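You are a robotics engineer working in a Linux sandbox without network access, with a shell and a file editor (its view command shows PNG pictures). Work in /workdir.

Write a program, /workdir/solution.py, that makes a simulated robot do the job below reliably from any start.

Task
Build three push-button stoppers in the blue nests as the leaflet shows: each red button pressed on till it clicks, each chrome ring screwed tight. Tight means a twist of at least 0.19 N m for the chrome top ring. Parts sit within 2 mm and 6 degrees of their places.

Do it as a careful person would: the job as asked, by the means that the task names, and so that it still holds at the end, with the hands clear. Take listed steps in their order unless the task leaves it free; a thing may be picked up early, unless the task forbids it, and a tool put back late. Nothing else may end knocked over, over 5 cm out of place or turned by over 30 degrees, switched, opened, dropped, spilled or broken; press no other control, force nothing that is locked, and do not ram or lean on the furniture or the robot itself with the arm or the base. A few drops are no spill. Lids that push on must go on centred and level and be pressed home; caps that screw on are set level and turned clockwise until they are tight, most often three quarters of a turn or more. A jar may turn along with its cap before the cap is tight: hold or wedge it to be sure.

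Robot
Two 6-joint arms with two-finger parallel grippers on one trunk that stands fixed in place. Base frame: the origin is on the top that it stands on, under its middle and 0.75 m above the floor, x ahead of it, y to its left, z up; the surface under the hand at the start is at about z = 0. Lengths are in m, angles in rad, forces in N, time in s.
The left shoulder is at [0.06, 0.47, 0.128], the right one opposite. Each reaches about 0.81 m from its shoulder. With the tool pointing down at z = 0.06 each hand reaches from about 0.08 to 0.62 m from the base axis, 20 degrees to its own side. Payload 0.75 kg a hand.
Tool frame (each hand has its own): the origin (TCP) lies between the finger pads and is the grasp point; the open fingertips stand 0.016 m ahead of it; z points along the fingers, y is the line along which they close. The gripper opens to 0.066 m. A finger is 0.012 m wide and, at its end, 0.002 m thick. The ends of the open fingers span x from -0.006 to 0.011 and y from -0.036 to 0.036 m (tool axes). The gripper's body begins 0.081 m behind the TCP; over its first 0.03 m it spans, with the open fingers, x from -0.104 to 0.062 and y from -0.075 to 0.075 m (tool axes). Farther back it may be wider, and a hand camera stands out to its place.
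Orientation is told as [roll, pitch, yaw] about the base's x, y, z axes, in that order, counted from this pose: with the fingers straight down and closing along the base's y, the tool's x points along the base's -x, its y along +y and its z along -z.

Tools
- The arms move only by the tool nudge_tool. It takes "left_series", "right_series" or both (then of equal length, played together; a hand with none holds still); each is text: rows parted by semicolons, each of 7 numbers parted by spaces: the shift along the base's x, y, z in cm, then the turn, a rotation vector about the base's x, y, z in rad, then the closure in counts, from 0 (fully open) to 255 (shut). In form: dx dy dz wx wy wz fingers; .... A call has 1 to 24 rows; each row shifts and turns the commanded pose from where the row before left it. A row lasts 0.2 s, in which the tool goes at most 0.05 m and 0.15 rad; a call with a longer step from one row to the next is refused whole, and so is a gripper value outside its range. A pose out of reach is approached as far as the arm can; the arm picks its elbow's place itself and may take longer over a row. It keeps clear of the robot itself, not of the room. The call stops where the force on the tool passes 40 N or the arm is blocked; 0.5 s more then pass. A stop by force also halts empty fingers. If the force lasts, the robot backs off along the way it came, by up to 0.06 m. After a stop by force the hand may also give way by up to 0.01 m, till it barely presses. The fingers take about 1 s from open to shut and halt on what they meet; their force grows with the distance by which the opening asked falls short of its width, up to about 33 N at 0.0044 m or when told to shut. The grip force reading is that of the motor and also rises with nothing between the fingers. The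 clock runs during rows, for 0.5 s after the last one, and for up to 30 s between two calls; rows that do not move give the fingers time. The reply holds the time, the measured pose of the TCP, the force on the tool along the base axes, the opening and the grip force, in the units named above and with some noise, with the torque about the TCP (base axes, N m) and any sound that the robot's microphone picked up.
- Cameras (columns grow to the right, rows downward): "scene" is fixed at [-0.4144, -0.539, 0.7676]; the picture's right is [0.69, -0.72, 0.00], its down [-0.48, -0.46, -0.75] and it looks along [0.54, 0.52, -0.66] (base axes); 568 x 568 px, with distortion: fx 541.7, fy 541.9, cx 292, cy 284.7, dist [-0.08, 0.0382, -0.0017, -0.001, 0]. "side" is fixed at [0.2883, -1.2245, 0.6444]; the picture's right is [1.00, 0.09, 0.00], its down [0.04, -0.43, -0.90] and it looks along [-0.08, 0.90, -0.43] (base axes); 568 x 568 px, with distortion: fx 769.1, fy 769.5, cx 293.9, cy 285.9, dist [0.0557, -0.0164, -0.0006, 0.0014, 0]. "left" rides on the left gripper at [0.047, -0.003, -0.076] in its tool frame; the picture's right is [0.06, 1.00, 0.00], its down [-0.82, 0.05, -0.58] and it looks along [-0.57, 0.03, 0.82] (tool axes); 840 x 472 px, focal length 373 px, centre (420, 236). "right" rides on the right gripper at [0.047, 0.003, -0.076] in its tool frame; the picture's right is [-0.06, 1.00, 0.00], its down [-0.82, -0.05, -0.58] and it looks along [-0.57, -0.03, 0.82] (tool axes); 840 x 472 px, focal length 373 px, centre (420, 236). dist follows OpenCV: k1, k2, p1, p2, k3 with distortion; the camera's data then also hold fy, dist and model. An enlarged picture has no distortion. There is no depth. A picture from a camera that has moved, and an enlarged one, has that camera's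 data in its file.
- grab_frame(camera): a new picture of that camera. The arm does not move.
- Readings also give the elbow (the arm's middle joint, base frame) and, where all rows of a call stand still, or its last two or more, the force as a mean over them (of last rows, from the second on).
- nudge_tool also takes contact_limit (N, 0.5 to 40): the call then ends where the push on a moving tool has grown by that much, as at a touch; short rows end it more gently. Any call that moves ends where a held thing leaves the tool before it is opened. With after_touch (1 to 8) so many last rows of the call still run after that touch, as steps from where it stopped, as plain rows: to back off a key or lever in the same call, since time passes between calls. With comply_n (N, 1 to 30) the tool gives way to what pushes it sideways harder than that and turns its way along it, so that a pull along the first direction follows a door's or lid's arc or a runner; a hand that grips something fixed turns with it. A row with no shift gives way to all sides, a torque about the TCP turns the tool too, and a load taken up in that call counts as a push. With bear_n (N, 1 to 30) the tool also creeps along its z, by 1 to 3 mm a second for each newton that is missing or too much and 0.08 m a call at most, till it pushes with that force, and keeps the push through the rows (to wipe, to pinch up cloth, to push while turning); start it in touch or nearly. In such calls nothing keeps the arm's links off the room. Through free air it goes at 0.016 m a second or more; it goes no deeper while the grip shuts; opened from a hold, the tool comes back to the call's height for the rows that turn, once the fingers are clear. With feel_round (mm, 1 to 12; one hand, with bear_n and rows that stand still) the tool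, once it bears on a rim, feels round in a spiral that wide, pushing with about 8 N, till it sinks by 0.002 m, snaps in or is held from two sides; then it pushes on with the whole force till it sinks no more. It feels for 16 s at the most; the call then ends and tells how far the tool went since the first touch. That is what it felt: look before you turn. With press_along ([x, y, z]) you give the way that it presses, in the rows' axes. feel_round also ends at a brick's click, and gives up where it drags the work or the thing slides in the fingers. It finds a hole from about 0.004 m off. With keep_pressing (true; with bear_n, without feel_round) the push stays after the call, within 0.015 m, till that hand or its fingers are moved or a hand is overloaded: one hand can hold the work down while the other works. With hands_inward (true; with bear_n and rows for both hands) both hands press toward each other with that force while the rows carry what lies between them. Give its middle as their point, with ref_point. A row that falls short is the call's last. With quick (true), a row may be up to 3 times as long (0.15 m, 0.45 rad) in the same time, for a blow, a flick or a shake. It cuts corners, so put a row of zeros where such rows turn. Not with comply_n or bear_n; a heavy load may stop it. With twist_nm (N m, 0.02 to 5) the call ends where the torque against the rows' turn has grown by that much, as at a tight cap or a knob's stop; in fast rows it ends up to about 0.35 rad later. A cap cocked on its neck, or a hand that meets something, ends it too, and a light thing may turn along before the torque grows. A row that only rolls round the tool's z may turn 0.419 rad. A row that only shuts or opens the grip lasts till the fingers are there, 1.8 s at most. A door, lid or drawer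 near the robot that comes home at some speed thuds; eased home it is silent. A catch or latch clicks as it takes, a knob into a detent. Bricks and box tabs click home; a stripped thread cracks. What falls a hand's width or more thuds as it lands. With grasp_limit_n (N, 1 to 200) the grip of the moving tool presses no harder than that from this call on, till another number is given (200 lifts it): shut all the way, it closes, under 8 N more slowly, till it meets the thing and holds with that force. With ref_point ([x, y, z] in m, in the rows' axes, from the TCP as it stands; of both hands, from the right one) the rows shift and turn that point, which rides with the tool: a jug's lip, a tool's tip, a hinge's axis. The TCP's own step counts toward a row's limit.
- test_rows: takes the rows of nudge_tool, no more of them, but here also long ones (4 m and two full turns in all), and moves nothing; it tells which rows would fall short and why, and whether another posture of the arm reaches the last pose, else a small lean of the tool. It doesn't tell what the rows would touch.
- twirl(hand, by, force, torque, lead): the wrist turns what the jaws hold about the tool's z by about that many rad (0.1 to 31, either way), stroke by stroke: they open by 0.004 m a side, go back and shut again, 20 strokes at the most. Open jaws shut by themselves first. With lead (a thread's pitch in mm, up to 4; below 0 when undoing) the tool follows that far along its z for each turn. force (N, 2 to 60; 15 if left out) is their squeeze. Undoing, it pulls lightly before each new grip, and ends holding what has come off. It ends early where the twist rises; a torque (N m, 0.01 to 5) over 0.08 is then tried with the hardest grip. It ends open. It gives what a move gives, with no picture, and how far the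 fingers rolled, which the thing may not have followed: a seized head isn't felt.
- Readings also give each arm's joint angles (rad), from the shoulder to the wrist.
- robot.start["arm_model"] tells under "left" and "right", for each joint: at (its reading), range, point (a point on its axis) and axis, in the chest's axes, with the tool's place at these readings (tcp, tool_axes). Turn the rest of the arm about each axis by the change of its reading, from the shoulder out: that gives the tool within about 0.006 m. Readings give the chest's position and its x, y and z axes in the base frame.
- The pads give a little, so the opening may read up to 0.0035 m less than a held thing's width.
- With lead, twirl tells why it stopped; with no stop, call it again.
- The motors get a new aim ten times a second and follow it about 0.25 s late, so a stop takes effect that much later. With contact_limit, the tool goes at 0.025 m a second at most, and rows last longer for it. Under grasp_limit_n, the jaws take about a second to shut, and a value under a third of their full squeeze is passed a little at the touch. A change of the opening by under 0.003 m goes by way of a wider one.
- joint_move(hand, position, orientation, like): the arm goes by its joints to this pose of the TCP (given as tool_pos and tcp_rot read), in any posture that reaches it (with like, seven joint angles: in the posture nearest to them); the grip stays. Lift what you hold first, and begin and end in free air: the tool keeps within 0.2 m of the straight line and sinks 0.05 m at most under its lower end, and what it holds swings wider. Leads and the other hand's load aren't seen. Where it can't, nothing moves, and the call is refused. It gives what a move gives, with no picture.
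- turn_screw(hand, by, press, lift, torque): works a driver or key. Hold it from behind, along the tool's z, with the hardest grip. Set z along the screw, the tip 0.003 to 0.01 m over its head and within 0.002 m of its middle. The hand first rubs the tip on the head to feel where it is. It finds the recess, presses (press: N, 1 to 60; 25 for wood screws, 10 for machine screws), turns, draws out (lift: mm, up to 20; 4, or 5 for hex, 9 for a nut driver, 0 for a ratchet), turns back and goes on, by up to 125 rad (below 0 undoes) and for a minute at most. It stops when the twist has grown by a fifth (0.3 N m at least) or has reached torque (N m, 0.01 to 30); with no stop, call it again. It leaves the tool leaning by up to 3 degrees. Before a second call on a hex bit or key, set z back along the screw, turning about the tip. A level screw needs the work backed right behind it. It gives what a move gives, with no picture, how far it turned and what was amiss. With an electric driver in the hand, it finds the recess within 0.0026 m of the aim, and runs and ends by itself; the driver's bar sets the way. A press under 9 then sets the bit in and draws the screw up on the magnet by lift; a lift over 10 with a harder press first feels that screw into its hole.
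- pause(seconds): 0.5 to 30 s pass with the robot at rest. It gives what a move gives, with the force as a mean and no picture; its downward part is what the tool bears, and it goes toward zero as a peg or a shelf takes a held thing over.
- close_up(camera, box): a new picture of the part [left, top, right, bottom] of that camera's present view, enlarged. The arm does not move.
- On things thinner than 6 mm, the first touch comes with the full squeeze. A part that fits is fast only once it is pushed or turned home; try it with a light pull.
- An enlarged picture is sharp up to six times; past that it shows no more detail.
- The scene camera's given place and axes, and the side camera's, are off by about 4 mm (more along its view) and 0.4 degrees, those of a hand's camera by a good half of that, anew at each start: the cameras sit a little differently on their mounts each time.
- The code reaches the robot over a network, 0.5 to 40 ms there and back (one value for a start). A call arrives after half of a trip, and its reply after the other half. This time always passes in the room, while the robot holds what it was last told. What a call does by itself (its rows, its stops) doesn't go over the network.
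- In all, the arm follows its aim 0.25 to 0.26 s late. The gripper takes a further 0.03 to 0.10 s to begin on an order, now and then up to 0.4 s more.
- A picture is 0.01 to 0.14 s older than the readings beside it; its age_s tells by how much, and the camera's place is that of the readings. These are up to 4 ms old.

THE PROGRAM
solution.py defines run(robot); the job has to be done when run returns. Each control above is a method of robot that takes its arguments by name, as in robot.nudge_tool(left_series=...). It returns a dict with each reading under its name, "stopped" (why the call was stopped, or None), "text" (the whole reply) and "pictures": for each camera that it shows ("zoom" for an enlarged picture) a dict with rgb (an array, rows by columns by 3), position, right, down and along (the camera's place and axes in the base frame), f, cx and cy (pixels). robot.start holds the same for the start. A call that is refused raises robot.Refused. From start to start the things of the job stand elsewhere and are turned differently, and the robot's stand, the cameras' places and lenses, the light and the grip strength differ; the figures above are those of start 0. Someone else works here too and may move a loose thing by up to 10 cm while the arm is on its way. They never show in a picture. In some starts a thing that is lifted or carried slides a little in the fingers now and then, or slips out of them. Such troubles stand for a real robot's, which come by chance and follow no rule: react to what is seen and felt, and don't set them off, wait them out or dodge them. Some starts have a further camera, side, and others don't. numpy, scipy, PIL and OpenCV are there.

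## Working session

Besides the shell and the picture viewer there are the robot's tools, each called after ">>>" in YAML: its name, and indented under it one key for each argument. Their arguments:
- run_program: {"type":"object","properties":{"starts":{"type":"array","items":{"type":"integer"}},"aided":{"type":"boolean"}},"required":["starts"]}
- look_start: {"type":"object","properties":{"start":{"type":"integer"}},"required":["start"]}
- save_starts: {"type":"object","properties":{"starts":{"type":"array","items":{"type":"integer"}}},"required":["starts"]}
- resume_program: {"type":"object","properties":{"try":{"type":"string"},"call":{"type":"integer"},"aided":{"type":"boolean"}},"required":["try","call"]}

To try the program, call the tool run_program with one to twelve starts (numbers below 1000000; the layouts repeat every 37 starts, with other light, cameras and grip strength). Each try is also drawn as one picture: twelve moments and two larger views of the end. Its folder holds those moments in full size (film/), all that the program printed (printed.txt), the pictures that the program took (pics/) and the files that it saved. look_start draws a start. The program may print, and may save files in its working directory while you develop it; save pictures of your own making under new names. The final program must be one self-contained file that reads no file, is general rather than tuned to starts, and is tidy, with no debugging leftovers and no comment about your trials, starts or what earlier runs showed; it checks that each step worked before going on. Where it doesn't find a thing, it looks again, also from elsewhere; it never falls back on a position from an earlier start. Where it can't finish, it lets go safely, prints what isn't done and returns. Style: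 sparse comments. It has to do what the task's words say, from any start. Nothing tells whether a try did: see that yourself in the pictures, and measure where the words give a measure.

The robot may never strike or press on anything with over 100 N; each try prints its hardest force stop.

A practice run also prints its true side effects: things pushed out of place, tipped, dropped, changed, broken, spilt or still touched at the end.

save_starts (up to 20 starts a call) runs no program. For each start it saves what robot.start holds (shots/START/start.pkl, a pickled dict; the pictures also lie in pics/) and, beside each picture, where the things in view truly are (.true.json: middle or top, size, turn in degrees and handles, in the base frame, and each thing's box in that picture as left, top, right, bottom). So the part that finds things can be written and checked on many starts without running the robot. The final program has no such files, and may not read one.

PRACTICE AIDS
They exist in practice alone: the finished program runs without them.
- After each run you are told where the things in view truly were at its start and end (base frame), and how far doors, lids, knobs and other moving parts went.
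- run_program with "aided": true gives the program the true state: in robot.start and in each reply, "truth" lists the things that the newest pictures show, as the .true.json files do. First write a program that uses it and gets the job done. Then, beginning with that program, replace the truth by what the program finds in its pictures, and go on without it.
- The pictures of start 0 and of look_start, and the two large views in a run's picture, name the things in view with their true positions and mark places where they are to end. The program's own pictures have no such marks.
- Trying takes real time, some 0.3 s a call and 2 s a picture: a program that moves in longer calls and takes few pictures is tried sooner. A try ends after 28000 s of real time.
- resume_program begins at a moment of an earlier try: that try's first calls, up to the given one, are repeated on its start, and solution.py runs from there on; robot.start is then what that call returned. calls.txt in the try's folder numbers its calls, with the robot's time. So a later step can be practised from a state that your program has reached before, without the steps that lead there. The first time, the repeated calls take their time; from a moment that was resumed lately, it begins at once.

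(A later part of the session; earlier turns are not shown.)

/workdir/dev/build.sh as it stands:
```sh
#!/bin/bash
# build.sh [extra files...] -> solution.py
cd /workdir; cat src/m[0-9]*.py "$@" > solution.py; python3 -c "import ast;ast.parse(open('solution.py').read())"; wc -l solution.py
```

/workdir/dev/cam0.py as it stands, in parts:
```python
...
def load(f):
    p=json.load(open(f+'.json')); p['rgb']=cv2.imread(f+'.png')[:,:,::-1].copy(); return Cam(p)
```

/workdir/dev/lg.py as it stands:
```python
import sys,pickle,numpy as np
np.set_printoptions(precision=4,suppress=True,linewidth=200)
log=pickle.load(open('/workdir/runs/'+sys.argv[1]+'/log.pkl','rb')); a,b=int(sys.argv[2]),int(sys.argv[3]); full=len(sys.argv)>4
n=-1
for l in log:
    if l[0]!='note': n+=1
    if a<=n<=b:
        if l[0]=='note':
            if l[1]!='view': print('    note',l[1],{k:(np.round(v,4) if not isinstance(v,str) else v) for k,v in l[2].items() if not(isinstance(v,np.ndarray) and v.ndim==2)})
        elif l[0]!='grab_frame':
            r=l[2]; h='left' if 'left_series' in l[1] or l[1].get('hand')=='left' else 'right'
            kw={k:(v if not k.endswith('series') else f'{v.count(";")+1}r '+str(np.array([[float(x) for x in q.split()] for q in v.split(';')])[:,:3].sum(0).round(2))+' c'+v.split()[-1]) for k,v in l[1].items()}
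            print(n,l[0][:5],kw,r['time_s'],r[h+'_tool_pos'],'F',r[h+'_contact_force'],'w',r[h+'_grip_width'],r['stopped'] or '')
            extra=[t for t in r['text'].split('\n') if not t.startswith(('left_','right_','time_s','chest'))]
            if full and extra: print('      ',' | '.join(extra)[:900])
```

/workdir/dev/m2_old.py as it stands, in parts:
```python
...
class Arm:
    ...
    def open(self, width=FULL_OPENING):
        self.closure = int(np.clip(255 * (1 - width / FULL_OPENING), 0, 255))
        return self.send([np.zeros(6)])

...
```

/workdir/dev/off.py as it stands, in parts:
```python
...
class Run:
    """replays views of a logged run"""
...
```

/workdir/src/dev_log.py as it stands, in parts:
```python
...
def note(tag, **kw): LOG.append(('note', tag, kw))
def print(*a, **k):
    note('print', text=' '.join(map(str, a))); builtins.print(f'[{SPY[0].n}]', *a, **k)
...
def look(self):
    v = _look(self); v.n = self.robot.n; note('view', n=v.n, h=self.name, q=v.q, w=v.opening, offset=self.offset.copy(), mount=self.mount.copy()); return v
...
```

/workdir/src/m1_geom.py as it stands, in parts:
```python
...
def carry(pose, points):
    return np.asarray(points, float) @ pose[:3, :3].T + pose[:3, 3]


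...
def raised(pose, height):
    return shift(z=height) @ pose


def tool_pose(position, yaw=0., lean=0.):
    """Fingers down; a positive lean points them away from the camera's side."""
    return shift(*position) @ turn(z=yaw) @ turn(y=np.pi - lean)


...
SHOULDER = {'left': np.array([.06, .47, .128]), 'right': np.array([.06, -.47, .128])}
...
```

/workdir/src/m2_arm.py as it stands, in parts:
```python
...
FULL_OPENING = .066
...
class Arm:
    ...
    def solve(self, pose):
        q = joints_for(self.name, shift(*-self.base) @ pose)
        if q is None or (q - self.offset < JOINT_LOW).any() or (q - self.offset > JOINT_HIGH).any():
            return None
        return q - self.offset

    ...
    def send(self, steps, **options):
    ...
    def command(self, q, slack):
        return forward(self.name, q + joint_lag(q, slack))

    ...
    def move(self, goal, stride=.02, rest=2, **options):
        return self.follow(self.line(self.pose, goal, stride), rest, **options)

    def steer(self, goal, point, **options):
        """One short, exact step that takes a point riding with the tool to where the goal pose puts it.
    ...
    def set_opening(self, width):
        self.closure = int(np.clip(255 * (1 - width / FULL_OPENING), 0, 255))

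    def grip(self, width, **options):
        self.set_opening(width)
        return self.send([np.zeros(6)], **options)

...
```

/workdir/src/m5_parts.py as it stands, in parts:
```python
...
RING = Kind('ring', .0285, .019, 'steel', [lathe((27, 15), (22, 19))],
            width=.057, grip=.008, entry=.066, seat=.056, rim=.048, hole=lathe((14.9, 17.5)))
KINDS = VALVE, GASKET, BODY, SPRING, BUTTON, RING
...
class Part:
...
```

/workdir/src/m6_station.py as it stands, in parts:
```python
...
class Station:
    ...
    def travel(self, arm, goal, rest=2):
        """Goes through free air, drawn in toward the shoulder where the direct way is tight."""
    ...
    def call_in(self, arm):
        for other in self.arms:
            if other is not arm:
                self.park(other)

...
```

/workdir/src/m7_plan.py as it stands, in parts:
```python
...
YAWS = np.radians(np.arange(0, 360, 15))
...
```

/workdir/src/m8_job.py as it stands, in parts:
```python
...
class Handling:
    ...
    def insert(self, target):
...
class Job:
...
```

>>> run_program:
  starts: [0,1,2,3,4,5,6,7]
  aided: true

```text
start 0: the program ran to its end; ended at 1644 s after 1186 calls; force stops 0; side effects: none; picture: runs/015_start0/film.png
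truly, at the start (base frame, m): white stopper valve middle [0.085, -0.021, 0.031], turned 144.0 degrees; orange valve gasket middle [0.265, 0.32, 0.036], turned -90.0 degrees; black stopper body middle [0.286, 0.462, 0.021], turned -46.0 degrees; small steel spring middle [0.499, -0.355, 0.011], turned -7.0 degrees; white stopper valve middle [0.082, 0.137, 0.031], turned 79.0 degrees; orange valve gasket middle [0.265, 0.25, 0.036], turned -90.0 degrees; black stopper body middle [-0.014, 0.164, 0.021], turned -70.0 degrees; small steel spring middle [0.338, -0.008, 0.011], turned 24.0 degrees; white stopper valve middle [0.389, 0.219, 0.031], turned -71.0 degrees; orange valve gasket middle [0.265, 0.18, 0.036], turned -90.0 degrees; black stopper body middle [0.302, 0.086, 0.021], turned -132.0 degrees; small steel spring middle [0.065, -0.075, 0.011], turned -24.0 degrees; red push button middle [0.089, -0.14, 0.008], turned 68.0 degrees; chrome top ring middle [0.34, -0.066, 0.01], turned 171.0 degrees; red push button middle [0.157, -0.226, 0.008], turned -167.0 degrees; chrome top ring middle [0.428, -0.355, 0.01], turned 9.0 degrees
truly, at the end (base frame, m): white stopper valve middle [0.225, -0.116, 0.041], turned 161.0 degrees; orange valve gasket middle [0.225, 0.055, 0.016], turned 172.0 degrees; black stopper body middle [0.222, -0.031, 0.039], turned -92.0 degrees; small steel spring middle [0.225, -0.116, 0.051], turned -71.0 degrees; white stopper valve middle [0.225, -0.031, 0.041], turned -14.0 degrees; orange valve gasket middle [0.225, -0.031, 0.016], turned -163.0 degrees; black stopper body middle [0.221, -0.116, 0.039], turned -92.0 degrees; small steel spring middle [0.225, 0.055, 0.051], turned 104.0 degrees; white stopper valve middle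 [0.225, 0.055, 0.041], turned 168.0 degrees; orange valve gasket middle [0.225, -0.116, 0.016], turned 76.0 degrees; black stopper body middle [0.22, 0.054, 0.039], turned -92.0 degrees; small steel spring middle [0.226, -0.031, 0.051], turned -136.0 degrees; red push button middle [0.225, 0.055, 0.07], turned 49.0 degrees; chrome top ring middle [0.224, 0.054, 0.061], turned -63.0 degrees; red push button middle [0.225, -0.116, 0.07], turned 133.0 degrees; chrome top ring middle [0.225, -0.116, 0.061], turned -133.0 degrees
[268] a gasket is not where it was
[338] a body is not where it was
[409] a body is not where it was
[501] a body is not where it was
[884] stroke 0 2.55 71.3 -0.08 
[929] stroke 1 1.82 69.4 -0.33 
[1008] stroke 0 2.62 70.6 -0.07 
[1053] stroke 1 1.91 71.0 -0.32 
[1133] stroke 0 2.52 70.2 -0.11 
[1178] stroke 1 1.82 71.6 -0.34 
end 1186 1643.7

start 1: the program ran to its end; ended at 1154 s after 875 calls; force stops 0; side effects: none; picture: runs/015_start1/film.png
truly, at the start (base frame, m): white stopper valve middle [0.278, 0.446, 0.031], turned -67.0 degrees; orange valve gasket middle [0.315, 0.32, 0.036], turned -90.0 degrees; black stopper body middle [0.184, 0.261, 0.021], turned 69.0 degrees; small steel spring middle [0.311, -0.395, 0.017], turned -164.0 degrees; white stopper valve middle [0.091, 0.037, 0.031], turned 1.0 degrees; orange valve gasket middle [0.315, 0.25, 0.036], turned -90.0 degrees; black stopper body middle [0.407, 0.094, 0.021], turned -65.0 degrees; small steel spring middle [0.412, -0.019, 0.011], turned -179.0 degrees; white stopper valve middle [0.431, -0.085, 0.031], turned -116.0 degrees; orange valve gasket middle [0.315, 0.18, 0.036], turned -90.0 degrees; black stopper body middle [0.469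, 0.309, 0.021], turned 134.0 degrees; small steel spring middle [0.12, -0.076, 0.011], turned 153.0 degrees; red push button middle [0.159, 0.047, 0.008], turned -164.0 degrees; chrome top ring middle [0.381, -0.44, 0.01], turned -120.0 degrees; red push button middle [0.345, -0.07, 0.008], turned -34.0 degrees; chrome top ring middle [0.435, -0.303, 0.01], turned -118.0 degrees
truly, at the end (base frame, m): white stopper valve middle [0.275, 0.055, 0.041], turned -49.0 degrees; orange valve gasket middle [0.275, -0.03, 0.016], turned 146.0 degrees; black stopper body middle [0.184, 0.261, 0.021], turned 69.0 degrees; small steel spring middle [0.311, -0.395, 0.017], turned -164.0 degrees; white stopper valve middle [0.275, -0.03, 0.041], turned 151.0 degrees; orange valve gasket middle [0.275, -0.116, 0.016], turned -61.0 degrees; black stopper body middle [0.271, -0.116, 0.039], turned -92.0 degrees; small steel spring middle [0.275, -0.031, 0.051], turned 124.0 degrees; white stopper valve middle [0.275, -0.115, 0.041], turned -163.0 degrees; orange valve gasket middle [0.231, -0.083, 0.012], turned 67.0 degrees; black stopper body middle [0.271, -0.031, 0.039], turned -92.0 degrees; small steel spring middle [0.275, -0.116, 0.051], turned 58.0 degrees; red push button middle [0.275, -0.03, 0.07], turned -178.0 degrees; chrome top ring middle [0.275, -0.116, 0.061], turned 109.0 degrees; red push button middle [0.275, -0.115, 0.07], turned 159.0 degrees; chrome top ring middle [0.275, -0.031, 0.061], turned 114.0 degrees
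[197] a gasket is not where it was
[242] the right arm was stopped on its way: stopped in row 7 (right hand): the held thing left the tool; the commanded pose is now the measured one
[242] a gasket is out of reach
[249] a gasket is not where it was
[254] a gasket is not where it was
[260] a gasket is not where it was
[322] a gasket is out of reach
[390] a gasket is out of reach
[696] stroke 0 2.63 71.1 -0.09 
[741] stroke 1 1.89 71.7 -0.34 
[822] stroke 0 2.57 71.0 -0.08 
[868] stroke 1 2.14 69.2 -0.33 
[875] Not done: stopper 3 lacks its gasket, body, spring, button, ring
end 875 1154.2

start 2: the program ran to its end; ended at 1254 s after 1010 calls; force stops 0; side effects: none; picture: runs/015_start2/film.png
truly, at the start (base frame, m): white stopper valve middle [0.224, 0.453, 0.031], turned 172.0 degrees; orange valve gasket middle [0.365, 0.37, 0.036], turned -90.0 degrees; black stopper body middle [0.13, 0.1, 0.021], turned 37.0 degrees; small steel spring middle [0.46, 0.138, 0.011], turned 22.0 degrees; white stopper valve middle [0.442, 0.445, 0.031], turned 59.0 degrees; orange valve gasket middle [0.365, 0.3, 0.036], turned -90.0 degrees; black stopper body middle [0.235, 0.332, 0.021], turned -111.0 degrees; small steel spring middle [0.285, -0.159, 0.011], turned 170.0 degrees; white stopper valve middle [0.432, 0.086, 0.031], turned -170.0 degrees; orange valve gasket middle [0.365, 0.23, 0.036], turned -90.0 degrees; black stopper body middle [0.498, 0.356, 0.021], turned -15.0 degrees; small steel spring middle [0.254, -0.2, 0.011], turned 10.0 degrees; red push button middle [0.437, -0.139, 0.008], turned 141.0 degrees; chrome top ring middle [0.438, 0.022, 0.01], turned 84.0 degrees; red push button middle [0.362, -0.439, 0.008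], turned 3.0 degrees; chrome top ring middle [0.11, -0.076, 0.01], turned 41.0 degrees
truly, at the end (base frame, m): white stopper valve middle [0.325, 0.105, 0.041], turned -146.0 degrees; orange valve gasket middle [0.326, 0.104, 0.016], turned -57.0 degrees; black stopper body middle [0.322, -0.065, 0.039], turned -92.0 degrees; small steel spring middle [0.326, 0.105, 0.051], turned 72.0 degrees; white stopper valve middle [0.324, 0.02, 0.041], turned -140.0 degrees; orange valve gasket middle [0.326, -0.065, 0.016], turned 166.0 degrees; black stopper body middle [0.32, 0.02, 0.039], turned -91.0 degrees; orange valve gasket middle [0.324, 0.02, 0.016], turned -176.0 degrees; black stopper body middle [0.322, 0.104, 0.039], turned -92.0 degrees; red push button middle [0.325, 0.105, 0.07], turned 122.0 degrees; chrome top ring middle [0.326, 0.104, 0.061], turned -87.0 degrees; red push button middle [0.325, -0.065, 0.07], turned 19.0 degrees; chrome top ring middle [0.324, 0.02, 0.061], turned -165.0 degrees; red push button middle [0.324, 0.02, 0.07], turned 166.0 degrees; chrome top ring middle [0.326, -0.066, 0.061], turned -154.0 degrees; box of buttons middle [0.645, 0.47, 0.035], turned -96.0 degrees
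[279] a gasket is not where it was
[702] stroke 0 2.53 68.6 -0.07 
[748] stroke 1 2.08 70.8 -0.31 
[829] stroke 0 2.56 70.8 -0.03 
[875] stroke 1 2.12 71.9 -0.34 
[958] stroke 0 2.54 70.8 -0.04 
[1003] stroke 1 1.83 70.5 -0.34 
end 1010 1254.3

start 3: the program ran to its end; ended at 1200 s after 976 calls; force stops 0; side effects: none; picture: runs/015_start3/film.png
truly, at the start (base frame, m): white stopper valve middle [0.16, 0.3, 0.031], turned -87.0 degrees; orange valve gasket middle [0.315, 0.42, 0.036], turned -90.0 degrees; black stopper body middle [0.409, 0.468, 0.021], turned -169.0 degrees; small steel spring middle [0.435, 0.154, 0.011], turned -11.0 degrees; white stopper valve middle [0.236, 0.472, 0.031], turned -138.0 degrees; orange valve gasket middle [0.315, 0.35, 0.036], turned -90.0 degrees; black stopper body middle [0.414, 0.312, 0.021], turned 102.0 degrees; small steel spring middle [0.4, 0.138, 0.011], turned -1.0 degrees; white stopper valve middle [0.252, 0.3, 0.031], turned 68.0 degrees; orange valve gasket middle [0.315, 0.28, 0.036], turned -90.0 degrees; black stopper body middle [0.099, 0.215, 0.021], turned -126.0 degrees; small steel spring middle [0.358, -0.053, 0.011], turned 33.0 degrees; red push button middle [0.379, -0.144, 0.008], turned -175.0 degrees; chrome top ring middle [0.375, 0.071, 0.01], turned -29.0 degrees; red push button middle [0.19, -0.249, 0.008], turned 108.0 degrees; chrome top ring middle [0.401, -0.374, 0.01], turned 149.0 degrees
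truly, at the end (base frame, m): white stopper valve middle [0.274, 0.07, 0.041], turned -28.0 degrees; orange valve gasket middle [0.275, 0.155, 0.016], turned -87.0 degrees; black stopper body middle [0.271, 0.155, 0.039], turned -92.0 degrees; small steel spring middle [0.275, 0.154, 0.051], turned 28.0 degrees; white stopper valve middle [0.275, 0.155, 0.041], turned 176.0 degrees; orange valve gasket middle [0.274, 0.069, 0.016], turned 171.0 degrees; black stopper body middle [0.27, 0.069, 0.039], turned -91.0 degrees; small steel spring middle [0.274, 0.069, 0.051], turned 148.0 degrees; white stopper valve middle [0.276, -0.015, 0.041], turned -68.0 degrees; orange valve gasket middle [0.276, -0.015, 0.016], turned 171.0 degrees; black stopper body middle [0.271, -0.015, 0.039], turned -91.0 degrees; small steel spring middle [0.276, -0.015, 0.051], turned 77.0 degrees; red push button middle [0.274, 0.07, 0.07], turned -177.0 degrees; chrome top ring middle [0.275, 0.154, 0.061], turned 160.0 degrees; red push button middle [0.276, -0.015, 0.07], turned 62.0 degrees; chrome top ring middle [0.275, -0.015, 0.062], turned -1.0 degrees
[351] a body is not where it was
[668] stroke 0 2.51 70.7 -0.04 
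[712] stroke 1 1.65 72.9 -0.25 
[800] stroke 0 2.59 69.9 -0.04 snap
[845] stroke 1 1.88 70.4 -0.37 snap
[922] stroke 0 2.55 70.7 -0.12 
[968] stroke 1 2.13 70.9 -0.30 
end 976 1199.8

start 4: the program ran to its end; ended at 1698 s after 1228 calls; force stops 0; side effects: none; picture: runs/015_start4/film.png
truly, at the start (base frame, m): white stopper valve middle [0.428, 0.376, 0.031], turned -66.0 degrees; orange valve gasket middle [0.365, 0.42, 0.036], turned -90.0 degrees; black stopper body middle [0.44, 0.531, 0.021], turned -112.0 degrees; small steel spring middle [0.426, -0.375, 0.011], turned 6.0 degrees; white stopper valve middle [0.323, 0.546, 0.031], turned -35.0 degrees; orange valve gasket middle [0.365, 0.35, 0.036], turned -90.0 degrees; black stopper body middle [0.234, 0.25, 0.021], turned 97.0 degrees; small steel spring middle [0.193, -0.061, 0.011], turned 7.0 degrees; white stopper valve middle [0.43, 0.281, 0.031], turned -21.0 degrees; orange valve gasket middle [0.365, 0.28, 0.036], turned -90.0 degrees; black stopper body middle [0.19, 0.083, 0.021], turned -60.0 degrees; small steel spring middle [0.573, -0.215, 0.011], turned -69.0 degrees; red push button middle [0.47, -0.007, 0.008], turned -139.0 degrees; chrome top ring middle [0.208, -0.155, 0.01], turned -133.0 degrees; red push button middle [0.292, -0.142, 0.008], turned 131.0 degrees; chrome top ring middle [0.14, -0.343, 0.01], turned -87.0 degrees
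truly, at the end (base frame, m): white stopper valve middle [0.324, 0.07, 0.041], turned -52.0 degrees; orange valve gasket middle [0.325, 0.154, 0.016], turned -54.0 degrees; black stopper body middle [0.321, 0.155, 0.039], turned -92.0 degrees; small steel spring middle [0.326, -0.015, 0.051], turned 171.0 degrees; white stopper valve middle [0.325, 0.155, 0.041], turned -45.0 degrees; orange valve gasket middle [0.325, 0.07, 0.016], turned -151.0 degrees; black stopper body middle [0.32, 0.07, 0.039], turned -91.0 degrees; small steel spring middle [0.324, 0.155, 0.051], turned 75.0 degrees; white stopper valve middle [0.325, -0.015, 0.041], turned -179.0 degrees; orange valve gasket middle [0.326, -0.015, 0.016], turned -15.0 degrees; black stopper body middle [0.322, -0.015, 0.039], turned -90.0 degrees; small steel spring middle [0.324, 0.07, 0.051], turned -52.0 degrees; red push button middle [0.325, 0.155, 0.07], turned -109.0 degrees; chrome top ring middle [0.325, 0.155, 0.061], turned 101.0 degrees; red push button middle [0.324, 0.07, 0.07], turned 174.0 degrees; chrome top ring middle [0.326, -0.015, 0.062], turned -10.0 degrees
[474] a body was not gripped well
[479] a body is not where it was
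[924] stroke 0 2.56 71.0 -0.08 
[969] stroke 1 1.96 71.1 -0.26 
[1050] stroke 0 2.53 71.1 -0.00 snap
[1095] stroke 1 1.81 71.9 -0.32 snap
[1176] stroke 0 2.63 69.6 -0.06 
[1221] stroke 1 1.92 71.2 -0.30 
end 1228 1697.8

start 5: the program ran to its end; ended at 1359 s after 1069 calls; force stops 0; side effects: none; picture: runs/015_start5/film.png
truly, at the start (base frame, m): white stopper valve middle [0.451, 0.494, 0.031], turned 93.0 degrees; orange valve gasket middle [0.365, 0.37, 0.036], turned -90.0 degrees; black stopper body middle [0.386, 0.448, 0.021], turned 11.0 degrees; small steel spring middle [0.349, -0.396, 0.011], turned -33.0 degrees; white stopper valve middle [0.438, 0.057, 0.031], turned 174.0 degrees; orange valve gasket middle [0.365, 0.3, 0.036], turned -90.0 degrees; black stopper body middle [0.214, 0.289, 0.021], turned 166.0 degrees; small steel spring middle [0.539, -0.277, 0.011], turned -99.0 degrees; white stopper valve middle [0.47, 0.39, 0.031], turned 13.0 degrees; orange valve gasket middle [0.365, 0.23, 0.036], turned -90.0 degrees; black stopper body middle [0.436, -0.012, 0.021], turned -112.0 degrees; small steel spring middle [0.301, -0.209, 0.011], turned 8.0 degrees; red push button middle [0.185, -0.39, 0.008], turned -110.0 degrees; chrome top ring middle [0.441, -0.143, 0.01], turned -84.0 degrees; red push button middle [0.615, -0.312, 0.008], turned -46.0 degrees; chrome top ring middle [0.236, -0.17, 0.01], turned -175.0 degrees
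truly, at the end (base frame, m): white stopper valve middle [0.326, 0.105, 0.041], turned 86.0 degrees; orange valve gasket middle [0.326, 0.104, 0.016], turned -135.0 degrees; black stopper body middle [0.321, 0.104, 0.039], turned -92.0 degrees; small steel spring middle [0.325, -0.066, 0.051], turned -47.0 degrees; white stopper valve middle [0.325, -0.066, 0.041], turned -127.0 degrees; orange valve gasket middle [0.326, 0.02, 0.016], turned 143.0 degrees; black stopper body middle [0.322, 0.019, 0.039], turned -91.0 degrees; small steel spring middle [0.326, 0.02, 0.051], turned -54.0 degrees; white stopper valve middle [0.325, 0.02, 0.041], turned -155.0 degrees; orange valve gasket middle [0.325, -0.066, 0.016], turned 109.0 degrees; black stopper body middle [0.321, -0.066, 0.039], turned -92.0 degrees; small steel spring middle [0.325, 0.104, 0.051], turned -23.0 degrees; red push button middle [0.325, -0.066, 0.07], turned -141.0 degrees; chrome top ring middle [0.325, 0.104, 0.061], turned 101.0 degrees; red push button middle [0.325, 0.02, 0.07], turned 42.0 degrees; chrome top ring middle [0.326, 0.019, 0.062], turned 18.0 degrees
[226] a gasket is not where it was
[753] stroke 0 2.57 70.6 -0.12 
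[797] stroke 1 1.71 72.3 -0.27 
[877] stroke 0 2.58 72.2 -0.07 snap
[922] stroke 1 1.99 70.5 -0.26 snap
[1017] stroke 0 2.52 71.0 -0.10 snap
[1062] stroke 1 1.80 69.9 -0.35 snap
end 1069 1358.5

start 6: the program ran to its end; ended at 1517 s after 1185 calls; force stops 0; side effects: none; picture: runs/015_start6/film.png
truly, at the start (base frame, m): white stopper valve middle [0.14, 0.139, 0.031], turned 161.0 degrees; orange valve gasket middle [0.315, 0.42, 0.036], turned -90.0 degrees; black stopper body middle [0.461, 0.511, 0.021], turned 136.0 degrees; small steel spring middle [0.108, -0.206, 0.011], turned 96.0 degrees; white stopper valve middle [0.2, 0.281, 0.031], turned 69.0 degrees; orange valve gasket middle [0.315, 0.35, 0.036], turned -90.0 degrees; black stopper body middle [0.223, 0.409, 0.021], turned -136.0 degrees; small steel spring middle [0.191, 0.024, 0.011], turned -34.0 degrees; white stopper valve middle [0.14, 0.077, 0.031], turned 55.0 degrees; orange valve gasket middle [0.315, 0.28, 0.036], turned -90.0 degrees; black stopper body middle [0.384, 0.092, 0.021], turned -95.0 degrees; small steel spring middle [0.406, 0.001, 0.011], turned 81.0 degrees; red push button middle [0.331, -0.006, 0.008], turned 85.0 degrees; chrome top ring middle [0.497, -0.156, 0.01], turned 25.0 degrees; red push button middle [0.412, -0.404, 0.008], turned -37.0 degrees; chrome top ring middle [0.211, -0.394, 0.01], turned -75.0 degrees
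truly, at the end (base frame, m): white stopper valve middle [0.275, 0.07, 0.041], turned -126.0 degrees; orange valve gasket middle [0.276, 0.155, 0.016], turned -76.0 degrees; black stopper body middle [0.272, 0.155, 0.039], turned -91.0 degrees; small steel spring middle [0.275, -0.016, 0.051], turned 20.0 degrees; white stopper valve middle [0.275, 0.155, 0.041], turned 95.0 degrees; orange valve gasket middle [0.275, 0.07, 0.016], turned 171.0 degrees; black stopper body middle [0.271, 0.07, 0.039], turned -92.0 degrees; small steel spring middle [0.275, 0.154, 0.051], turned -35.0 degrees; white stopper valve middle [0.275, -0.016, 0.041], turned -91.0 degrees; orange valve gasket middle [0.275, -0.015, 0.016], turned -175.0 degrees; black stopper body middle [0.271, -0.016, 0.039], turned -92.0 degrees; small steel spring middle [0.276, 0.069, 0.051], turned 133.0 degrees; red push button middle [0.275, 0.155, 0.07], turned -113.0 degrees; chrome top ring middle [0.275, 0.069, 0.061], turned -118.0 degrees; red push button middle [0.275, -0.016, 0.07], turned -38.0 degrees; chrome top ring middle [0.275, -0.016, 0.061], turned 82.0 degrees
[212] a gasket is not where it was
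[218] a gasket is not where it was
[570] a body does not go in
[882] stroke 0 2.60 71.7 -0.07 
[928] stroke 1 2.16 71.9 -0.30 
[1009] stroke 0 2.54 71.4 -0.08 snap
[1055] stroke 1 2.10 71.9 -0.33 snap
[1134] stroke 0 2.53 69.9 -0.03 
[1178] stroke 1 1.68 72.0 -0.26 
end 1185 1517.1

start 7: the program ran to its end; ended at 2081 s after 1319 calls; force stops 0; side effects: none; picture: runs/015_start7/film.png
truly, at the start (base frame, m): white stopper valve middle [0.21, 0.22, 0.031], turned 138.0 degrees; orange valve gasket middle [0.365, 0.37, 0.036], turned -90.0 degrees; black stopper body middle [0.444, 0.436, 0.021], turned 18.0 degrees; small steel spring middle [0.284, -0.266, 0.011], turned -127.0 degrees; white stopper valve middle [0.101, 0.263, 0.031], turned 95.0 degrees; orange valve gasket middle [0.365, 0.3, 0.036], turned -90.0 degrees; black stopper body middle [0.426, 0.049, 0.021], turned -11.0 degrees; small steel spring middle [0.246, -0.264, 0.011], turned -3.0 degrees; white stopper valve middle [0.474, 0.314, 0.031], turned 78.0 degrees; orange valve gasket middle [0.365, 0.23, 0.036], turned -90.0 degrees; black stopper body middle [0.2, 0.447, 0.021], turned 3.0 degrees; small steel spring middle [0.478, -0.02, 0.011], turned 160.0 degrees; red push button middle [0.446, -0.198, 0.008], turned 95.0 degrees; chrome top ring middle [0.1, -0.03, 0.01], turned 14.0 degrees; red push button middle [0.423, -0.065, 0.008], turned 136.0 degrees; chrome top ring middle [0.397, -0.46, 0.01], turned -44.0 degrees
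truly, at the end (base frame, m): white stopper valve middle [0.325, -0.065, 0.041], turned 5.0 degrees; orange valve gasket middle [0.325, 0.105, 0.016], turned -155.0 degrees; black stopper body middle [0.322, -0.066, 0.039], turned -92.0 degrees; small steel spring middle [0.325, -0.066, 0.051], turned -129.0 degrees; orange valve gasket middle [0.325, 0.02, 0.016], turned -168.0 degrees; black stopper body middle [0.321, 0.017, 0.039], turned -60.0 degrees; small steel spring middle [0.246, -0.264, 0.011], turned -3.0 degrees; white stopper valve middle [0.325, 0.105, 0.041], turned 108.0 degrees; orange valve gasket middle [0.325, -0.065, 0.016], turned 110.0 degrees; black stopper body middle [0.2, 0.447, 0.021], turned 3.0 degrees; small steel spring middle [0.325, 0.02, 0.051], turned -70.0 degrees; red push button middle [0.446, -0.198, 0.008], turned 95.0 degrees; chrome top ring middle [0.1, -0.03, 0.01], turned 14.0 degrees; red push button middle [0.325, 0.02, 0.07], turned 135.0 degrees; chrome top ring middle [0.326, -0.066, 0.061], turned 174.0 degrees; red push button middle [0.325, -0.065, 0.07], turned -105.0 degrees
[327] a body is not where it was
[555] a body cannot be taken that way
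[561] a body is not where it was
[638] a body cannot be taken that way
[644] a body is not where it was
[721] a body cannot be taken that way
[727] a body is not where it was
[804] a body cannot be taken that way
[810] a body is not where it was
[919] a spring does not go in
[1086] stroke 0 2.57 72.1 -0.10 
[1131] stroke 1 1.86 70.2 -0.38 
[1212] stroke 0 2.62 70.6 -0.09 
[1262] stroke 1 2.56 83.0 -0.03 
[1311] stroke 2 2.33 72.9 -0.32 
[1319] Not done: stopper 3 lacks its body, spring, button, ring
end 1319 2080.9
```

```bash
cd /workdir
cat > dev/nt.py <<'E'
# nt.py run a b [tags] : print notes between calls a and b
import sys,pickle,numpy as np
np.set_printoptions(precision=1,suppress=True,linewidth=200)
log=pickle.load(open('/workdir/runs/'+sys.argv[1]+'/log.pkl','rb')); a,b=int(sys.argv[2]),int(sys.argv[3]); tags=sys.argv[4].split(',') if len(sys.argv)>4 else None
def f(k,v):
    if isinstance(v,np.ndarray): return str((v[:3,3] if v.ndim==2 else v)*1e3)
    if isinstance(v,(float,np.floating)): return f'{v*1e3:.1f}' if k in('z','short','w') else f'{v:.2f}'
    return str(v)
n=-1
for l in log:
    if l[0]!='note':
        n+=1
        if a<=n<=b and (l[2].get('stopped') or l[2].get('heard') or any('reach,' in k or 'short' in k for k in l[2])) and not tags: print(n,'**',l[2].get('stopped'),l[2].get('heard'),[str(v)[:150] for k,v in l[2].items() if 'reach,' in k or 'short' in k])
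    elif a<=n<=b and (l[1] in tags if tags else l[1] not in('view','roll','cal')):
        print(n,l[1],' '.join(f'{k}={f(k,v)}' for k,v in l[2].items() if k not in('state','before','held','offset','mount','q') or (k=='q' and l[1]=='roll')))
E
python3 - <<'E'
import pickle,numpy as np
for r in (0,3,5,7):
    log=pickle.load(open(f'/workdir/runs/015_start{r}/log.pkl','rb'))
    out=[]
    for l in log:
        if l[:2]==('note','stroke'): out.append([])
        if l[:2]==('note','roll'): out[-1].append(l[2])
    for o in out[:2] if r<7 else out[2:]:
        print(r,'tw',' '.join(f'{-x["twist"]*100:.0f}' for x in o)); print('  z',' '.join(f'{x["z"]*1e3:.0f}' for x in o[::3]),' dq',np.diff([x['q'] for x in o[-5:]]).round(3),' fz',' '.join(f'{x["f"][2]:.0f}' for x in o[::3]))
E
```

```text
0 tw 8 8 7 9 11 10 5 5 9 4 11 5 3 9 8 8 6 5 9 12 12 8 3 5 5 0 8 3 7 4 4 10 5 3 11 8
  z 73 73 73 73 73 72 72 72 72 72 72 71  dq [0.143 0.138 0.133 0.143]  fz 13 13 10 12 10 11 7 7 4 3 3 3
0 tw 5 2 4 9 12 3 10 8 2 13 3 3 8 3 5 6 2 14 12 8 3 2 7 6 6 5 10 6 8 22 33
  z 71 71 71 71 70 70 70 70 70 70 69  dq [0.143 0.142 0.132 0.135]  fz 10 4 5 4 7 6 2 4 4 3 4
3 tw 9 9 7 8 5 7 7 4 6 7 8 8 6 11 7 8 6 8 9 4 9 7 4 11 6 7 6 7 10 5 4 4 8 6 7 4
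  z 73 73 73 72 72 72 72 72 71 71 71 71  dq [0.145 0.137 0.138 0.143]  fz 5 5 4 10 9 4 5 6 8 8 8 5
3 tw 6 2 6 3 8 7 4 5 5 5 3 9 5 5 7 6 5 4 8 6 5 7 6 4 7 7 8 11 12 25
  z 75 75 75 74 74 74 74 73 73 73  dq [0.136 0.146 0.133 0.133]  fz 12 15 10 12 6 6 11 6 12 11
5 tw 7 7 3 4 8 5 4 10 3 8 8 7 5 7 8 2 7 7 7 6 10 9 8 5 5 7 9 6 11 10 4 7 11 10 9 12
  z 73 72 72 72 72 72 72 72 71 71 71 71  dq [0.139 0.14  0.143 0.137]  fz 12 11 5 5 3 10 4 4 9 8 4 4
5 tw 11 8 7 7 8 9 6 4 4 5 5 11 14 11 13 14 11 11 9 12 8 12 11 6 10 13 12 9 17 27
  z 74 74 74 74 73 73 73 73 73 72  dq [0.146 0.14  0.129 0.138]  fz 9 11 8 9 9 6 3 6 5 7
7 tw 9 5 7 6 10 8 4 4 8 8 6 8 12 10 5 7 13 12 8 3 7 5 4 3 6 10 10 5 4 9 6 8 9 8 5 8 9
  z 73 73 73 72 72 72 72 72 71 71 71 71 71  dq [0.141 0.141 0.137 0.143]  fz 11 10 6 12 10 8 8 6 2 6 3 5 1
7 tw 3 4 6 8 3 5 4 6 11 7 8 10 4 4 6 5 1 2 -2 3 1 2 1 -1 -1 3 1 2 4 5 1 -4 7 5 3 3
  z 75 75 75 77 79 79 82 83 84 84 84 84  dq [0.139 0.14  0.141 0.145]  fz 5 -1 1 -3 2 -3 2 -2 -4 -2 0 -2
7 tw 6 7 1 5 4 3 3 3 7 3 11 5 5 8 7 5 5 6 7 4 7 6 14 5 6 7 7 8 8 9 6 3 5 19 32
  z 73 73 73 73 73 73 73 73 73 73 73 73  dq [0.151 0.134 0.129 0.137]  fz 9 10 12 5 11 9 10 10 8 11 10 10
```

```bash
cd /workdir; python3 dev/nt.py 015_start7 1135 1319 | cut -c1-220; python3 dev/lg.py 015_start7 1212 1236 f | cut -c1-260;  python3 dev/nt.py 015_start7 300 660 | cut -c1-200 | grep -v "hold\|line_up"
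```

```text
1135 fit kind=ring at=[ 155.7 -310.3    9.6] index=1 quality=0.61
1135 pick kind=ring arm=right yaw=5.24 lean=0.25 put_yaw=1.05 cost=2.76 target=[322.3  20.   56. ]
1137 sight> ok=True pose=[ 156.  -310.6    0.3] kind=ring
1140 sight> ok=True pose=[ 154.9 -309.2    1.4] kind=ring
1143 descend> short=-0.1 z=9.3 miss=[ 0.5  0.3 -0.1]
1145 hold kind=ring slid=False d=[ 0.5  0.1 -0.1  2.3 -0.  -0.7]
1149 hold kind=ring slid=True d=[ -0.2   0.   -1.3   1.1 -18.5  -0.3]
1151 hold kind=ring slid=False d=[ -0.3  -0.2   0.8  -0.1 -14.2  -0.1]
1154 line_up> miss=[0.  0.4 3.4] tilt=[ 1.6 -2.7 -2.6]
1155 hold kind=ring slid=False d=[ 0.1 -0.   0.3  1.6  5.1 -0.3]
1160 descend> short=2.6 z=56.6 miss=[-0.2  0.6  2.6]
1160 let_go kind=ring
1164 inspect> kind=ring index=1 ok=True stem=[0.6 0.3 0. ]
1164 tighten index=1
1174 stroke z=73.2 twist=0.02
1212 print text=stroke 0 2.62 70.6 -0.09 
1225 stroke z=75.1 twist=-0.03
1262 print text=stroke 1 2.56 83.0 -0.03 
1275 stroke z=73.8 twist=0.03
1311 print text=stroke 2 2.33 72.9 -0.32 
1319 print text=Not done: stopper 3 lacks its body, spring, button, ring
1212 nudge {'left_series': '2r [0. 0. 0.] c255'} 1953.8 [0.3222, 0.0154, 0.075] F [-7.5, 14.9, 1.3] w 0.0553 
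317 descend> short=-0.5 z=37.5 miss=[-0.4  0.3 -0.5]
317 let_go kind=gasket
321 inspect> kind=gasket index=2 ok=True stem=[-0.8  0.2  0. ]
321 fit kind=body at=[423.2  51.9  20.9] index=0 quality=0.48
321 pick kind=body arm=left yaw=1.57 lean=-0.25 put_yaw=0 cost=6.02 target=[200.   0.   0.]
324 sight> ok=False pose=[423.2  51.9  -0.1] kind=body
324 recover kind=body
327 print text=a body is not where it was
327 fit kind=body at=[437.5 439.3  19.3] index=0 quality=0.69
327 pick kind=body arm=left yaw=1.83 lean=0 put_yaw=0 cost=2.71 target=[200.   0.   0.]
329 sight> ok=True pose=[437.4 439.9  -0.7] kind=body
332 sight> ok=True pose=[437.3 439.8  -1.4] kind=body
336 descend> short=-0.2 z=27.4 miss=[-0.7  0.1 -0.2]
353 descend> short=0.3 z=-0.7 miss=[ 0.5 -0.2  0.3]
353 let_go kind=body
356 fit kind=body at=[200.   0.  21.] index=0 quality=0.74
356 pick kind=body arm=right yaw=0.52 lean=0 put_yaw=0 cost=1.23 target=[322.1 -65.6  18. ]
359 sight> ok=True pose=[200.    0.8  -0.9] kind=body
362 sight> ok=True pose=[200.1   0.8  -0.8] kind=body
365 descend> short=0.1 z=28.4 miss=[-0.5  0.5  0.1]
393 descend> short=0.9 z=16.9 miss=[-0.2  0.4  0.9]
393 let_go kind=body
397 inspect> kind=body index=0 ok=True stem=[-0.5 -0.7  0. ]
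397 survey 
441 survey> ok=True
441 fit kind=body at=[422.7  51.6  20.9] index=1 quality=0.52
441 pick kind=body arm=left yaw=0.79 lean=0 put_yaw=0 cost=6.76 target=[322.7  19.9  18. ]
444 sight> ok=True pose=[423.4  53.1  -0.9] kind=body
447 sight> ok=True pose=[423.5  53.6  -1.7] kind=body
450 descend> short=0.8 z=28.1 miss=[ 0.1 -0.1  0.8]
474 descend> short=0.8 z=16.8 miss=[0.4 0.1 0.8]
474 let_go kind=body
478 inspect> kind=body index=1 ok=True stem=[0.6 0.3 0. ]
478 survey 
548 survey> ok=False
548 fit kind=body at=[195.7 450.3  20.8] index=2 quality=0.41
548 pick kind=body arm=left yaw=5.50 lean=-0.25 put_yaw=0 cost=4.37 target=[321.7 105.   18. ]
551 sight> ok=True pose=[195.1 450.6  -0.4] kind=body
552 ** None None ["row 1 (row 1: the arm would meet the robot's body; short by 0.025 m and 0.0 rad; no clear posture reaches the last pose from here; it does with the to"]
552 recover kind=body
555 print text=a body cannot be taken that way
555 fit kind=body at=[195.2 450.6  20.5] index=2 quality=0.79
555 pick kind=body arm=left yaw=2.09 lean=0.50 put_yaw=0 cost=8.34 target=[220. 160.   0.]
558 sight> ok=False pose=[195.2 450.6  -0.5] kind=body
558 recover kind=body
561 print text=a body is not where it was
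561 survey 
631 survey> ok=False
631 fit kind=body at=[195.2 450.6  20.5] index=2 quality=0.49
631 pick kind=body arm=left yaw=5.50 lean=-0.25 put_yaw=0 cost=8.55 target=[321.7 105.   18. ]
634 sight> ok=True pose=[195.1 450.7  -0.4] kind=body
635 ** None None ["row 1 (row 1: the arm would meet the robot's body; short by 0.024 m and 0.0 rad; no clear posture reaches the last pose from here; it does with the to"]
635 recover kind=body
638 print text=a body cannot be taken that way
638 fit kind=body at=[195.1 450.8  20.7] index=2 quality=0.74
638 pick kind=body arm=left yaw=2.09 lean=0.50 put_yaw=0 cost=12.35 target=[220. 160.   0.]
641 sight> ok=False pose=[195.1 450.8  -0.3] kind=body
641 recover kind=body
644 print text=a body is not where it was
644 survey Traceback (most recent call last):
  File "/workdir/dev/lg.py", line 14, in <module>
    extra=[t for t in r['text'].split('\n') if not t.startswith(('left_','right_','time_s','chest'))]
                      ~^^^^^^^^
KeyError: 'text'
```

```bash
cd /workdir; sed -i "s/r\['text'\].split/r.get('text','').split/" dev/lg.py; python3 - <<'E'
import pickle,numpy as np,collections,os,glob
for r in (0,3):
    log=pickle.load(open(f'/workdir/runs/015_start{r}/log.pkl','rb'))
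    t=0; c=collections.Counter(); tag='cal'; pics=0; n=collections.Counter()
    for l in log:
        if l[0]=='note':
            if l[1] in('fit','survey','tighten','cal'): tag=l[1]
            continue
        n[tag,l[0]]+=1
        if l[0]=='nudge_tool':
            rows=[v for k,v in l[1].items() if k.endswith('series')][0].count(';')+1
            c[tag,'rows']+=rows*.2+.5; c[tag,'other']+=l[2]['time_s']-t-rows*.2-.5; t=l[2]['time_s']
    print({k:round(v) for k,v in c.items()},dict(n))
fs=sorted(glob.glob('runs/015_start*/log.pkl')); print([int(os.path.getmtime(f))%100000 for f in fs], os.path.getmtime('solution.py')%100000)
E
cat src/t_pos.py; ls -la runs/015_start3 | head; ls runs/015_start3/pics | wc -l
```

```text
{('cal', 'rows'): 67, ('cal', 'other'): 16, ('survey', 'rows'): 377, ('survey', 'other'): 38, ('fit', 'rows'): 749, ('fit', 'other'): 79, ('tighten', 'rows'): 306, ('tighten', 'other'): 11} {('cal', 'start'): 1, ('cal', 'nudge_tool'): 20, ('cal', 'grab_frame'): 17, ('survey', 'nudge_tool'): 105, ('survey', 'grab_frame'): 62, ('fit', 'nudge_tool'): 518, ('fit', 'grab_frame'): 153, ('fit', 'test_rows'): 20, ('tighten', 'nudge_tool'): 282, ('tighten', 'grab_frame'): 9}
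{('cal', 'rows'): 67, ('cal', 'other'): 17, ('survey', 'rows'): 47, ('survey', 'other'): 11, ('fit', 'rows'): 661, ('fit', 'other'): 70, ('tighten', 'rows'): 306, ('tighten', 'other'): 20} {('cal', 'start'): 1, ('cal', 'nudge_tool'): 20, ('cal', 'grab_frame'): 18, ('survey', 'nudge_tool'): 16, ('survey', 'grab_frame'): 12, ('fit', 'nudge_tool'): 470, ('fit', 'grab_frame'): 132, ('fit', 'test_rows'): 18, ('tighten', 'nudge_tool'): 281, ('tighten', 'grab_frame'): 9}
[81150, 80293, 80559, 80547, 81208, 80705, 81015, 81404] 78988.23475790024

def run(robot):
    S=Station(robot); rng=np.random.default_rng(int(abs(robot.start['left_tool_pos'][1])*1e5))
    S.jig=shift(.33,.1); S.fixed_posts=lambda:ROBOT_FEET
    pt=np.array([0,0,.025])
    for arm in S.arms:
        S.call_in(arm); side=np.sign(SHOULDER[arm.name][1]); k=0
        while k<12:
            lean=rng.choice([0,0,.25,-.25,.5]); P=tool_pose([rng.uniform(.15,.33),side*rng.uniform(-.12,.3),.115],rng.uniform(-np.pi,np.pi),lean)
            if not(S.allows(arm,P,.03) and S.allows(arm,raised(P,.03),.03) and arm.solve(raised(P,.03))[2]>.7): continue
            k+=1; E=[]
            S.travel(arm,shift(*rng.normal(0,.02,2))@raised(P,.02)); 
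            for h in (.02,.012,.006,.002,.002,.002,-.004,-.01,.008,.002):
                G=raised(P,h); q0=arm.q; s0=arm.slack; arm.steer(G,pt); E.append(np.r_[carry(arm.pose,pt)-carry(G,pt),step_between(G,arm.pose)[3:],arm.q-q0,s0,arm.effort])
            note('pos',E=np.array(E),q=arm.q,lean=lean,h=arm.name,b=heading(P[:3,3]-SHOULDER[arm.name]))
    arm=S.arms[0]; S.call_in(arm); out=[]
    for b in rng.uniform(-1.9,.4,2):
      for r in (.12,.16,.2,.24):
        for lean in (0,.3,-.3):
          for yaw in np.radians(np.arange(-160,161,40)):
            c=carry(shift(*SHOULDER['left'])@turn(z=b),[r,0,0]); P=tool_pose([c[0],c[1],.02],b+yaw,lean)
            if k%27==12: S.travel(arm,tool_pose(carry(shift(*SHOULDER['left'])@turn(z=b),[.3,0,.02]),b))
            k+=1
            st=step_between(arm.pose,P)
            t=robot.test_rows(left_series=arm.text([np.r_[0,0,0,st[3:]],np.r_[st[:3],0,0,0]]))
            note('guard',b=b,r=r,lean=lean,yaw=yaw,text=t['text'],keys=list(t))
total 2772
drwxr-xr-x  4 agent agent    4096 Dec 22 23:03 .
drwxr-xr-x 37 agent agent    4096 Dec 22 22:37 ..
-rw-r--r--  1 agent agent   22447 Jan  1  1970 calls.txt
drwxr-xr-x  2 agent agent    4096 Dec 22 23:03 film
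-rw-r--r--  1 agent agent 1042219 Jan  1  1970 film.png
-rw-r--r--  1 agent agent 1670545 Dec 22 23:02 log.pkl
drwxr-xr-x  2 agent agent   12288 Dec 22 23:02 pics
-rw-r--r--  1 agent agent     248 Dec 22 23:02 printed.txt
-rw-r--r--  1 agent agent   66543 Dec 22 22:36 solution.py
350
```

```bash
cd /workdir; cat > dev/rs.py <<'E'
# rs.py run call : writes src/dev_state.py with the job's state at the last logged state at or before that call
import sys; sys.path.insert(0,'/workdir/dev')
from off import *
import base64,zlib
R=Run(sys.argv[1]); call=int(sys.argv[2]); n=-1
for l in R.log:
    if l[0]!='note': n+=1
    elif n<=call and 'state' in l[2]: st=l[2]['state']; at=n
    elif l[1]=='cal': cal=l[2]
print('state from call',at)
d=dict(state=st,cal=cal,arms={a.name:(a.stated_mount,a.white_balance) for a in R.S.arms})
def plain(x):
    if isinstance(x,np.ndarray): return ('A',x.tolist())
    if isinstance(x,dict): return {k:plain(v) for k,v in x.items()}
    if isinstance(x,(list,tuple)): return [plain(v) for v in x]
    return x.item() if isinstance(x,np.generic) else x
open('/workdir/src/dev_state.py','w').write('\n\nSAVED = '+repr(plain(d))+'''
def unplain(x):
    if isinstance(x,tuple): return np.array(x[1])
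    if isinstance(x,dict): return {k:unplain(v) for k,v in x.items()}
    return [unplain(v) for v in x] if isinstance(x,list) else x
def restored(robot):
    d=unplain(SAVED); r=robot.pause(seconds=.5)
    pic=dict(rgb=np.ones((472,840,3)),right=[1,0,0],down=[0,1,0],along=[0,0,1],position=[0,0,0])
    robot.start=dict(r,pictures={h:pic for h in SHOULDER}); job=Job(robot); S=job.station
    S.jig,S.leaflet=d['cal']['jig'],d['cal']['leaflet']
    for a in S.arms:
        a.stated_mount,a.white_balance=d['arms'][a.name]; a.offset,a.mount,a.base=d['cal']['arms'][a.name]; a.slack,a.closure=d['state']['arms'][a.name]
    job.fitted,job.stems=d['state']['fitted'],d['state']['stems']
    S.loose=[Part([k for k in KINDS if k.name==n][0],p,q) for n,p,q in d['state']['loose']]
    note('cal',**d['cal'])
    return job
''')
E
python3 dev/rs.py 015_start7 1164
cat > src/t_tight.py <<'E'

def take_ring(job, index, q5=-2.5, limit=200):
    station, seat = job.station, job.seat(RING, index)
    options = []
    for arm in station.arms:
        for yaw in YAWS:
            pose = tool_pose(carry(seat, [0, 0, .018]), yaw); q = arm.solve(pose)
            if q is not None and abs(q[5] - q5) < .15: options.append((-q[2], arm, pose))
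    _, arm, pose = min(options, key=lambda option: option[0])
    station.call_in(arm); arm.set_opening(FULL_OPENING)
    station.travel(arm, raised(pose, .03))
    for height in (.022, .014, .006, 0): arm.steer(raised(pose, height), np.zeros(3))
    arm.grip(0, grasp_limit_n=limit)
    return arm
def show(tag, arm, r):
    print(tag, f'q5 {arm.q[5]:.2f} tw {arm.twist:.2f} w {arm.width*1e3:.1f}', (arm.pose[:3, 3] * 1e3).round(1), r.get(arm.name + '_mean force', r[arm.name + '_contact_force']), r[arm.name + '_gripper_force'], (r['stopped'] or '')[:60], r.get('heard', ''), r['time_s'])
def run(robot):
    job = restored(robot)
    for stroke in range(2):
        arm = take_ring(job, 1)
        for k in range(4):
            axis = arm.command(arm.q, arm.slack)[:3, 2]
            r = arm.send([np.r_[0, 0, 0, axis * .32]] * 4 + [np.zeros(6)] * 3, bear_n=2, twist_nm=.15); show(f's{stroke}', arm, r)
            if r['stopped']: break
        if stroke == 0:
            arm.grip(FULL_OPENING); arm.move(raised(arm.pose, .03), .007)
    arm.look()
    arm.grip(FULL_OPENING); arm.move(raised(arm.pose, .03), .007); arm.look()
    arm = take_ring(job, 1)
    for k in range(16):
        axis = arm.command(arm.q, arm.slack)[:3, 2]
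        r = arm.send([np.r_[0, 0, 0, axis * .1]] + [np.zeros(6)] * 3); show('more', arm, r)
    arm.grip(FULL_OPENING); arm.move(raised(arm.pose, .03), .007); arm.look()
E
dev/build.sh src/t_tight.py src/dev_state.py src/dev_log.py
```

```text
1460 solution.py
Traceback (most recent call last):
  File "/workdir/dev/rs.py", line 3, in <module>
    from off import *
  File "/workdir/dev/off.py", line 5, in <module>
    for f in sorted(glob.glob('/workdir/src/m[0-9]*.py')): exec(compile(open(f).read(),f,'exec'))
                                                           ~~~~^^^^^^^^^^^^^^^^^^^^^^^^^^^^^^^^^^
  File "/workdir/src/m1_geom.py", line 6, in <module>
    from scipy.optimize import least_squares
    from ._optimize import *
    from scipy.linalg import cholesky, issymmetric, LinAlgError
    from ._cythonized_array_utils import *
  File "scipy/linalg/_cythonized_array_utils.pyx", line 11, in init scipy.linalg._cythonized_array_utils
    from scipy._lib._array_api import (Array, array_namespace, is_lazy_array,
                                       is_numpy, is_marray, xp_result_device,
                                       xp_size, xp_result_type)
    from scipy._lib.array_api_compat import (
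    ...<11 lines>...
    )
    from numpy import *  # noqa: F403  # pyright: ignore[reportWildcardImportFromLibrary]
    ^^^^^^^^^^^^^^^^^^^
  File "<frozen importlib._bootstrap>", line 1418, in _handle_fromlist
  File "<frozen importlib._bootstrap>", line 1420, in _handle_fromlist
    import numpy.testing as testing
    from ._private import extbuild
    import pathlib
    from ._local import *
    import ntpath
  File "<frozen importlib._bootstrap>", line 1360, in _find_and_load
  File "<frozen importlib._bootstrap>", line 1331, in _find_and_load_unlocked
  File "<frozen importlib._bootstrap>", line 935, in _load_unlocked
  File "<frozen importlib._bootstrap>", line 1176, in exec_module
  File "<frozen ntpath>", line 172, in <module>
  File "/workdir/dev/nt.py", line 4, in <module>
    log=pickle.load(open('/workdir/runs/'+sys.argv[1]+'/log.pkl','rb')); a,b=int(sys.argv[2]),int(sys.argv[3]); tags=sys.argv[4].split(',') if len(sys.argv)>4 else None
                                                                                                  ~~~~~~~~^^^
IndexError: list index out of range
cat: src/dev_state.py: No such file or directory
```

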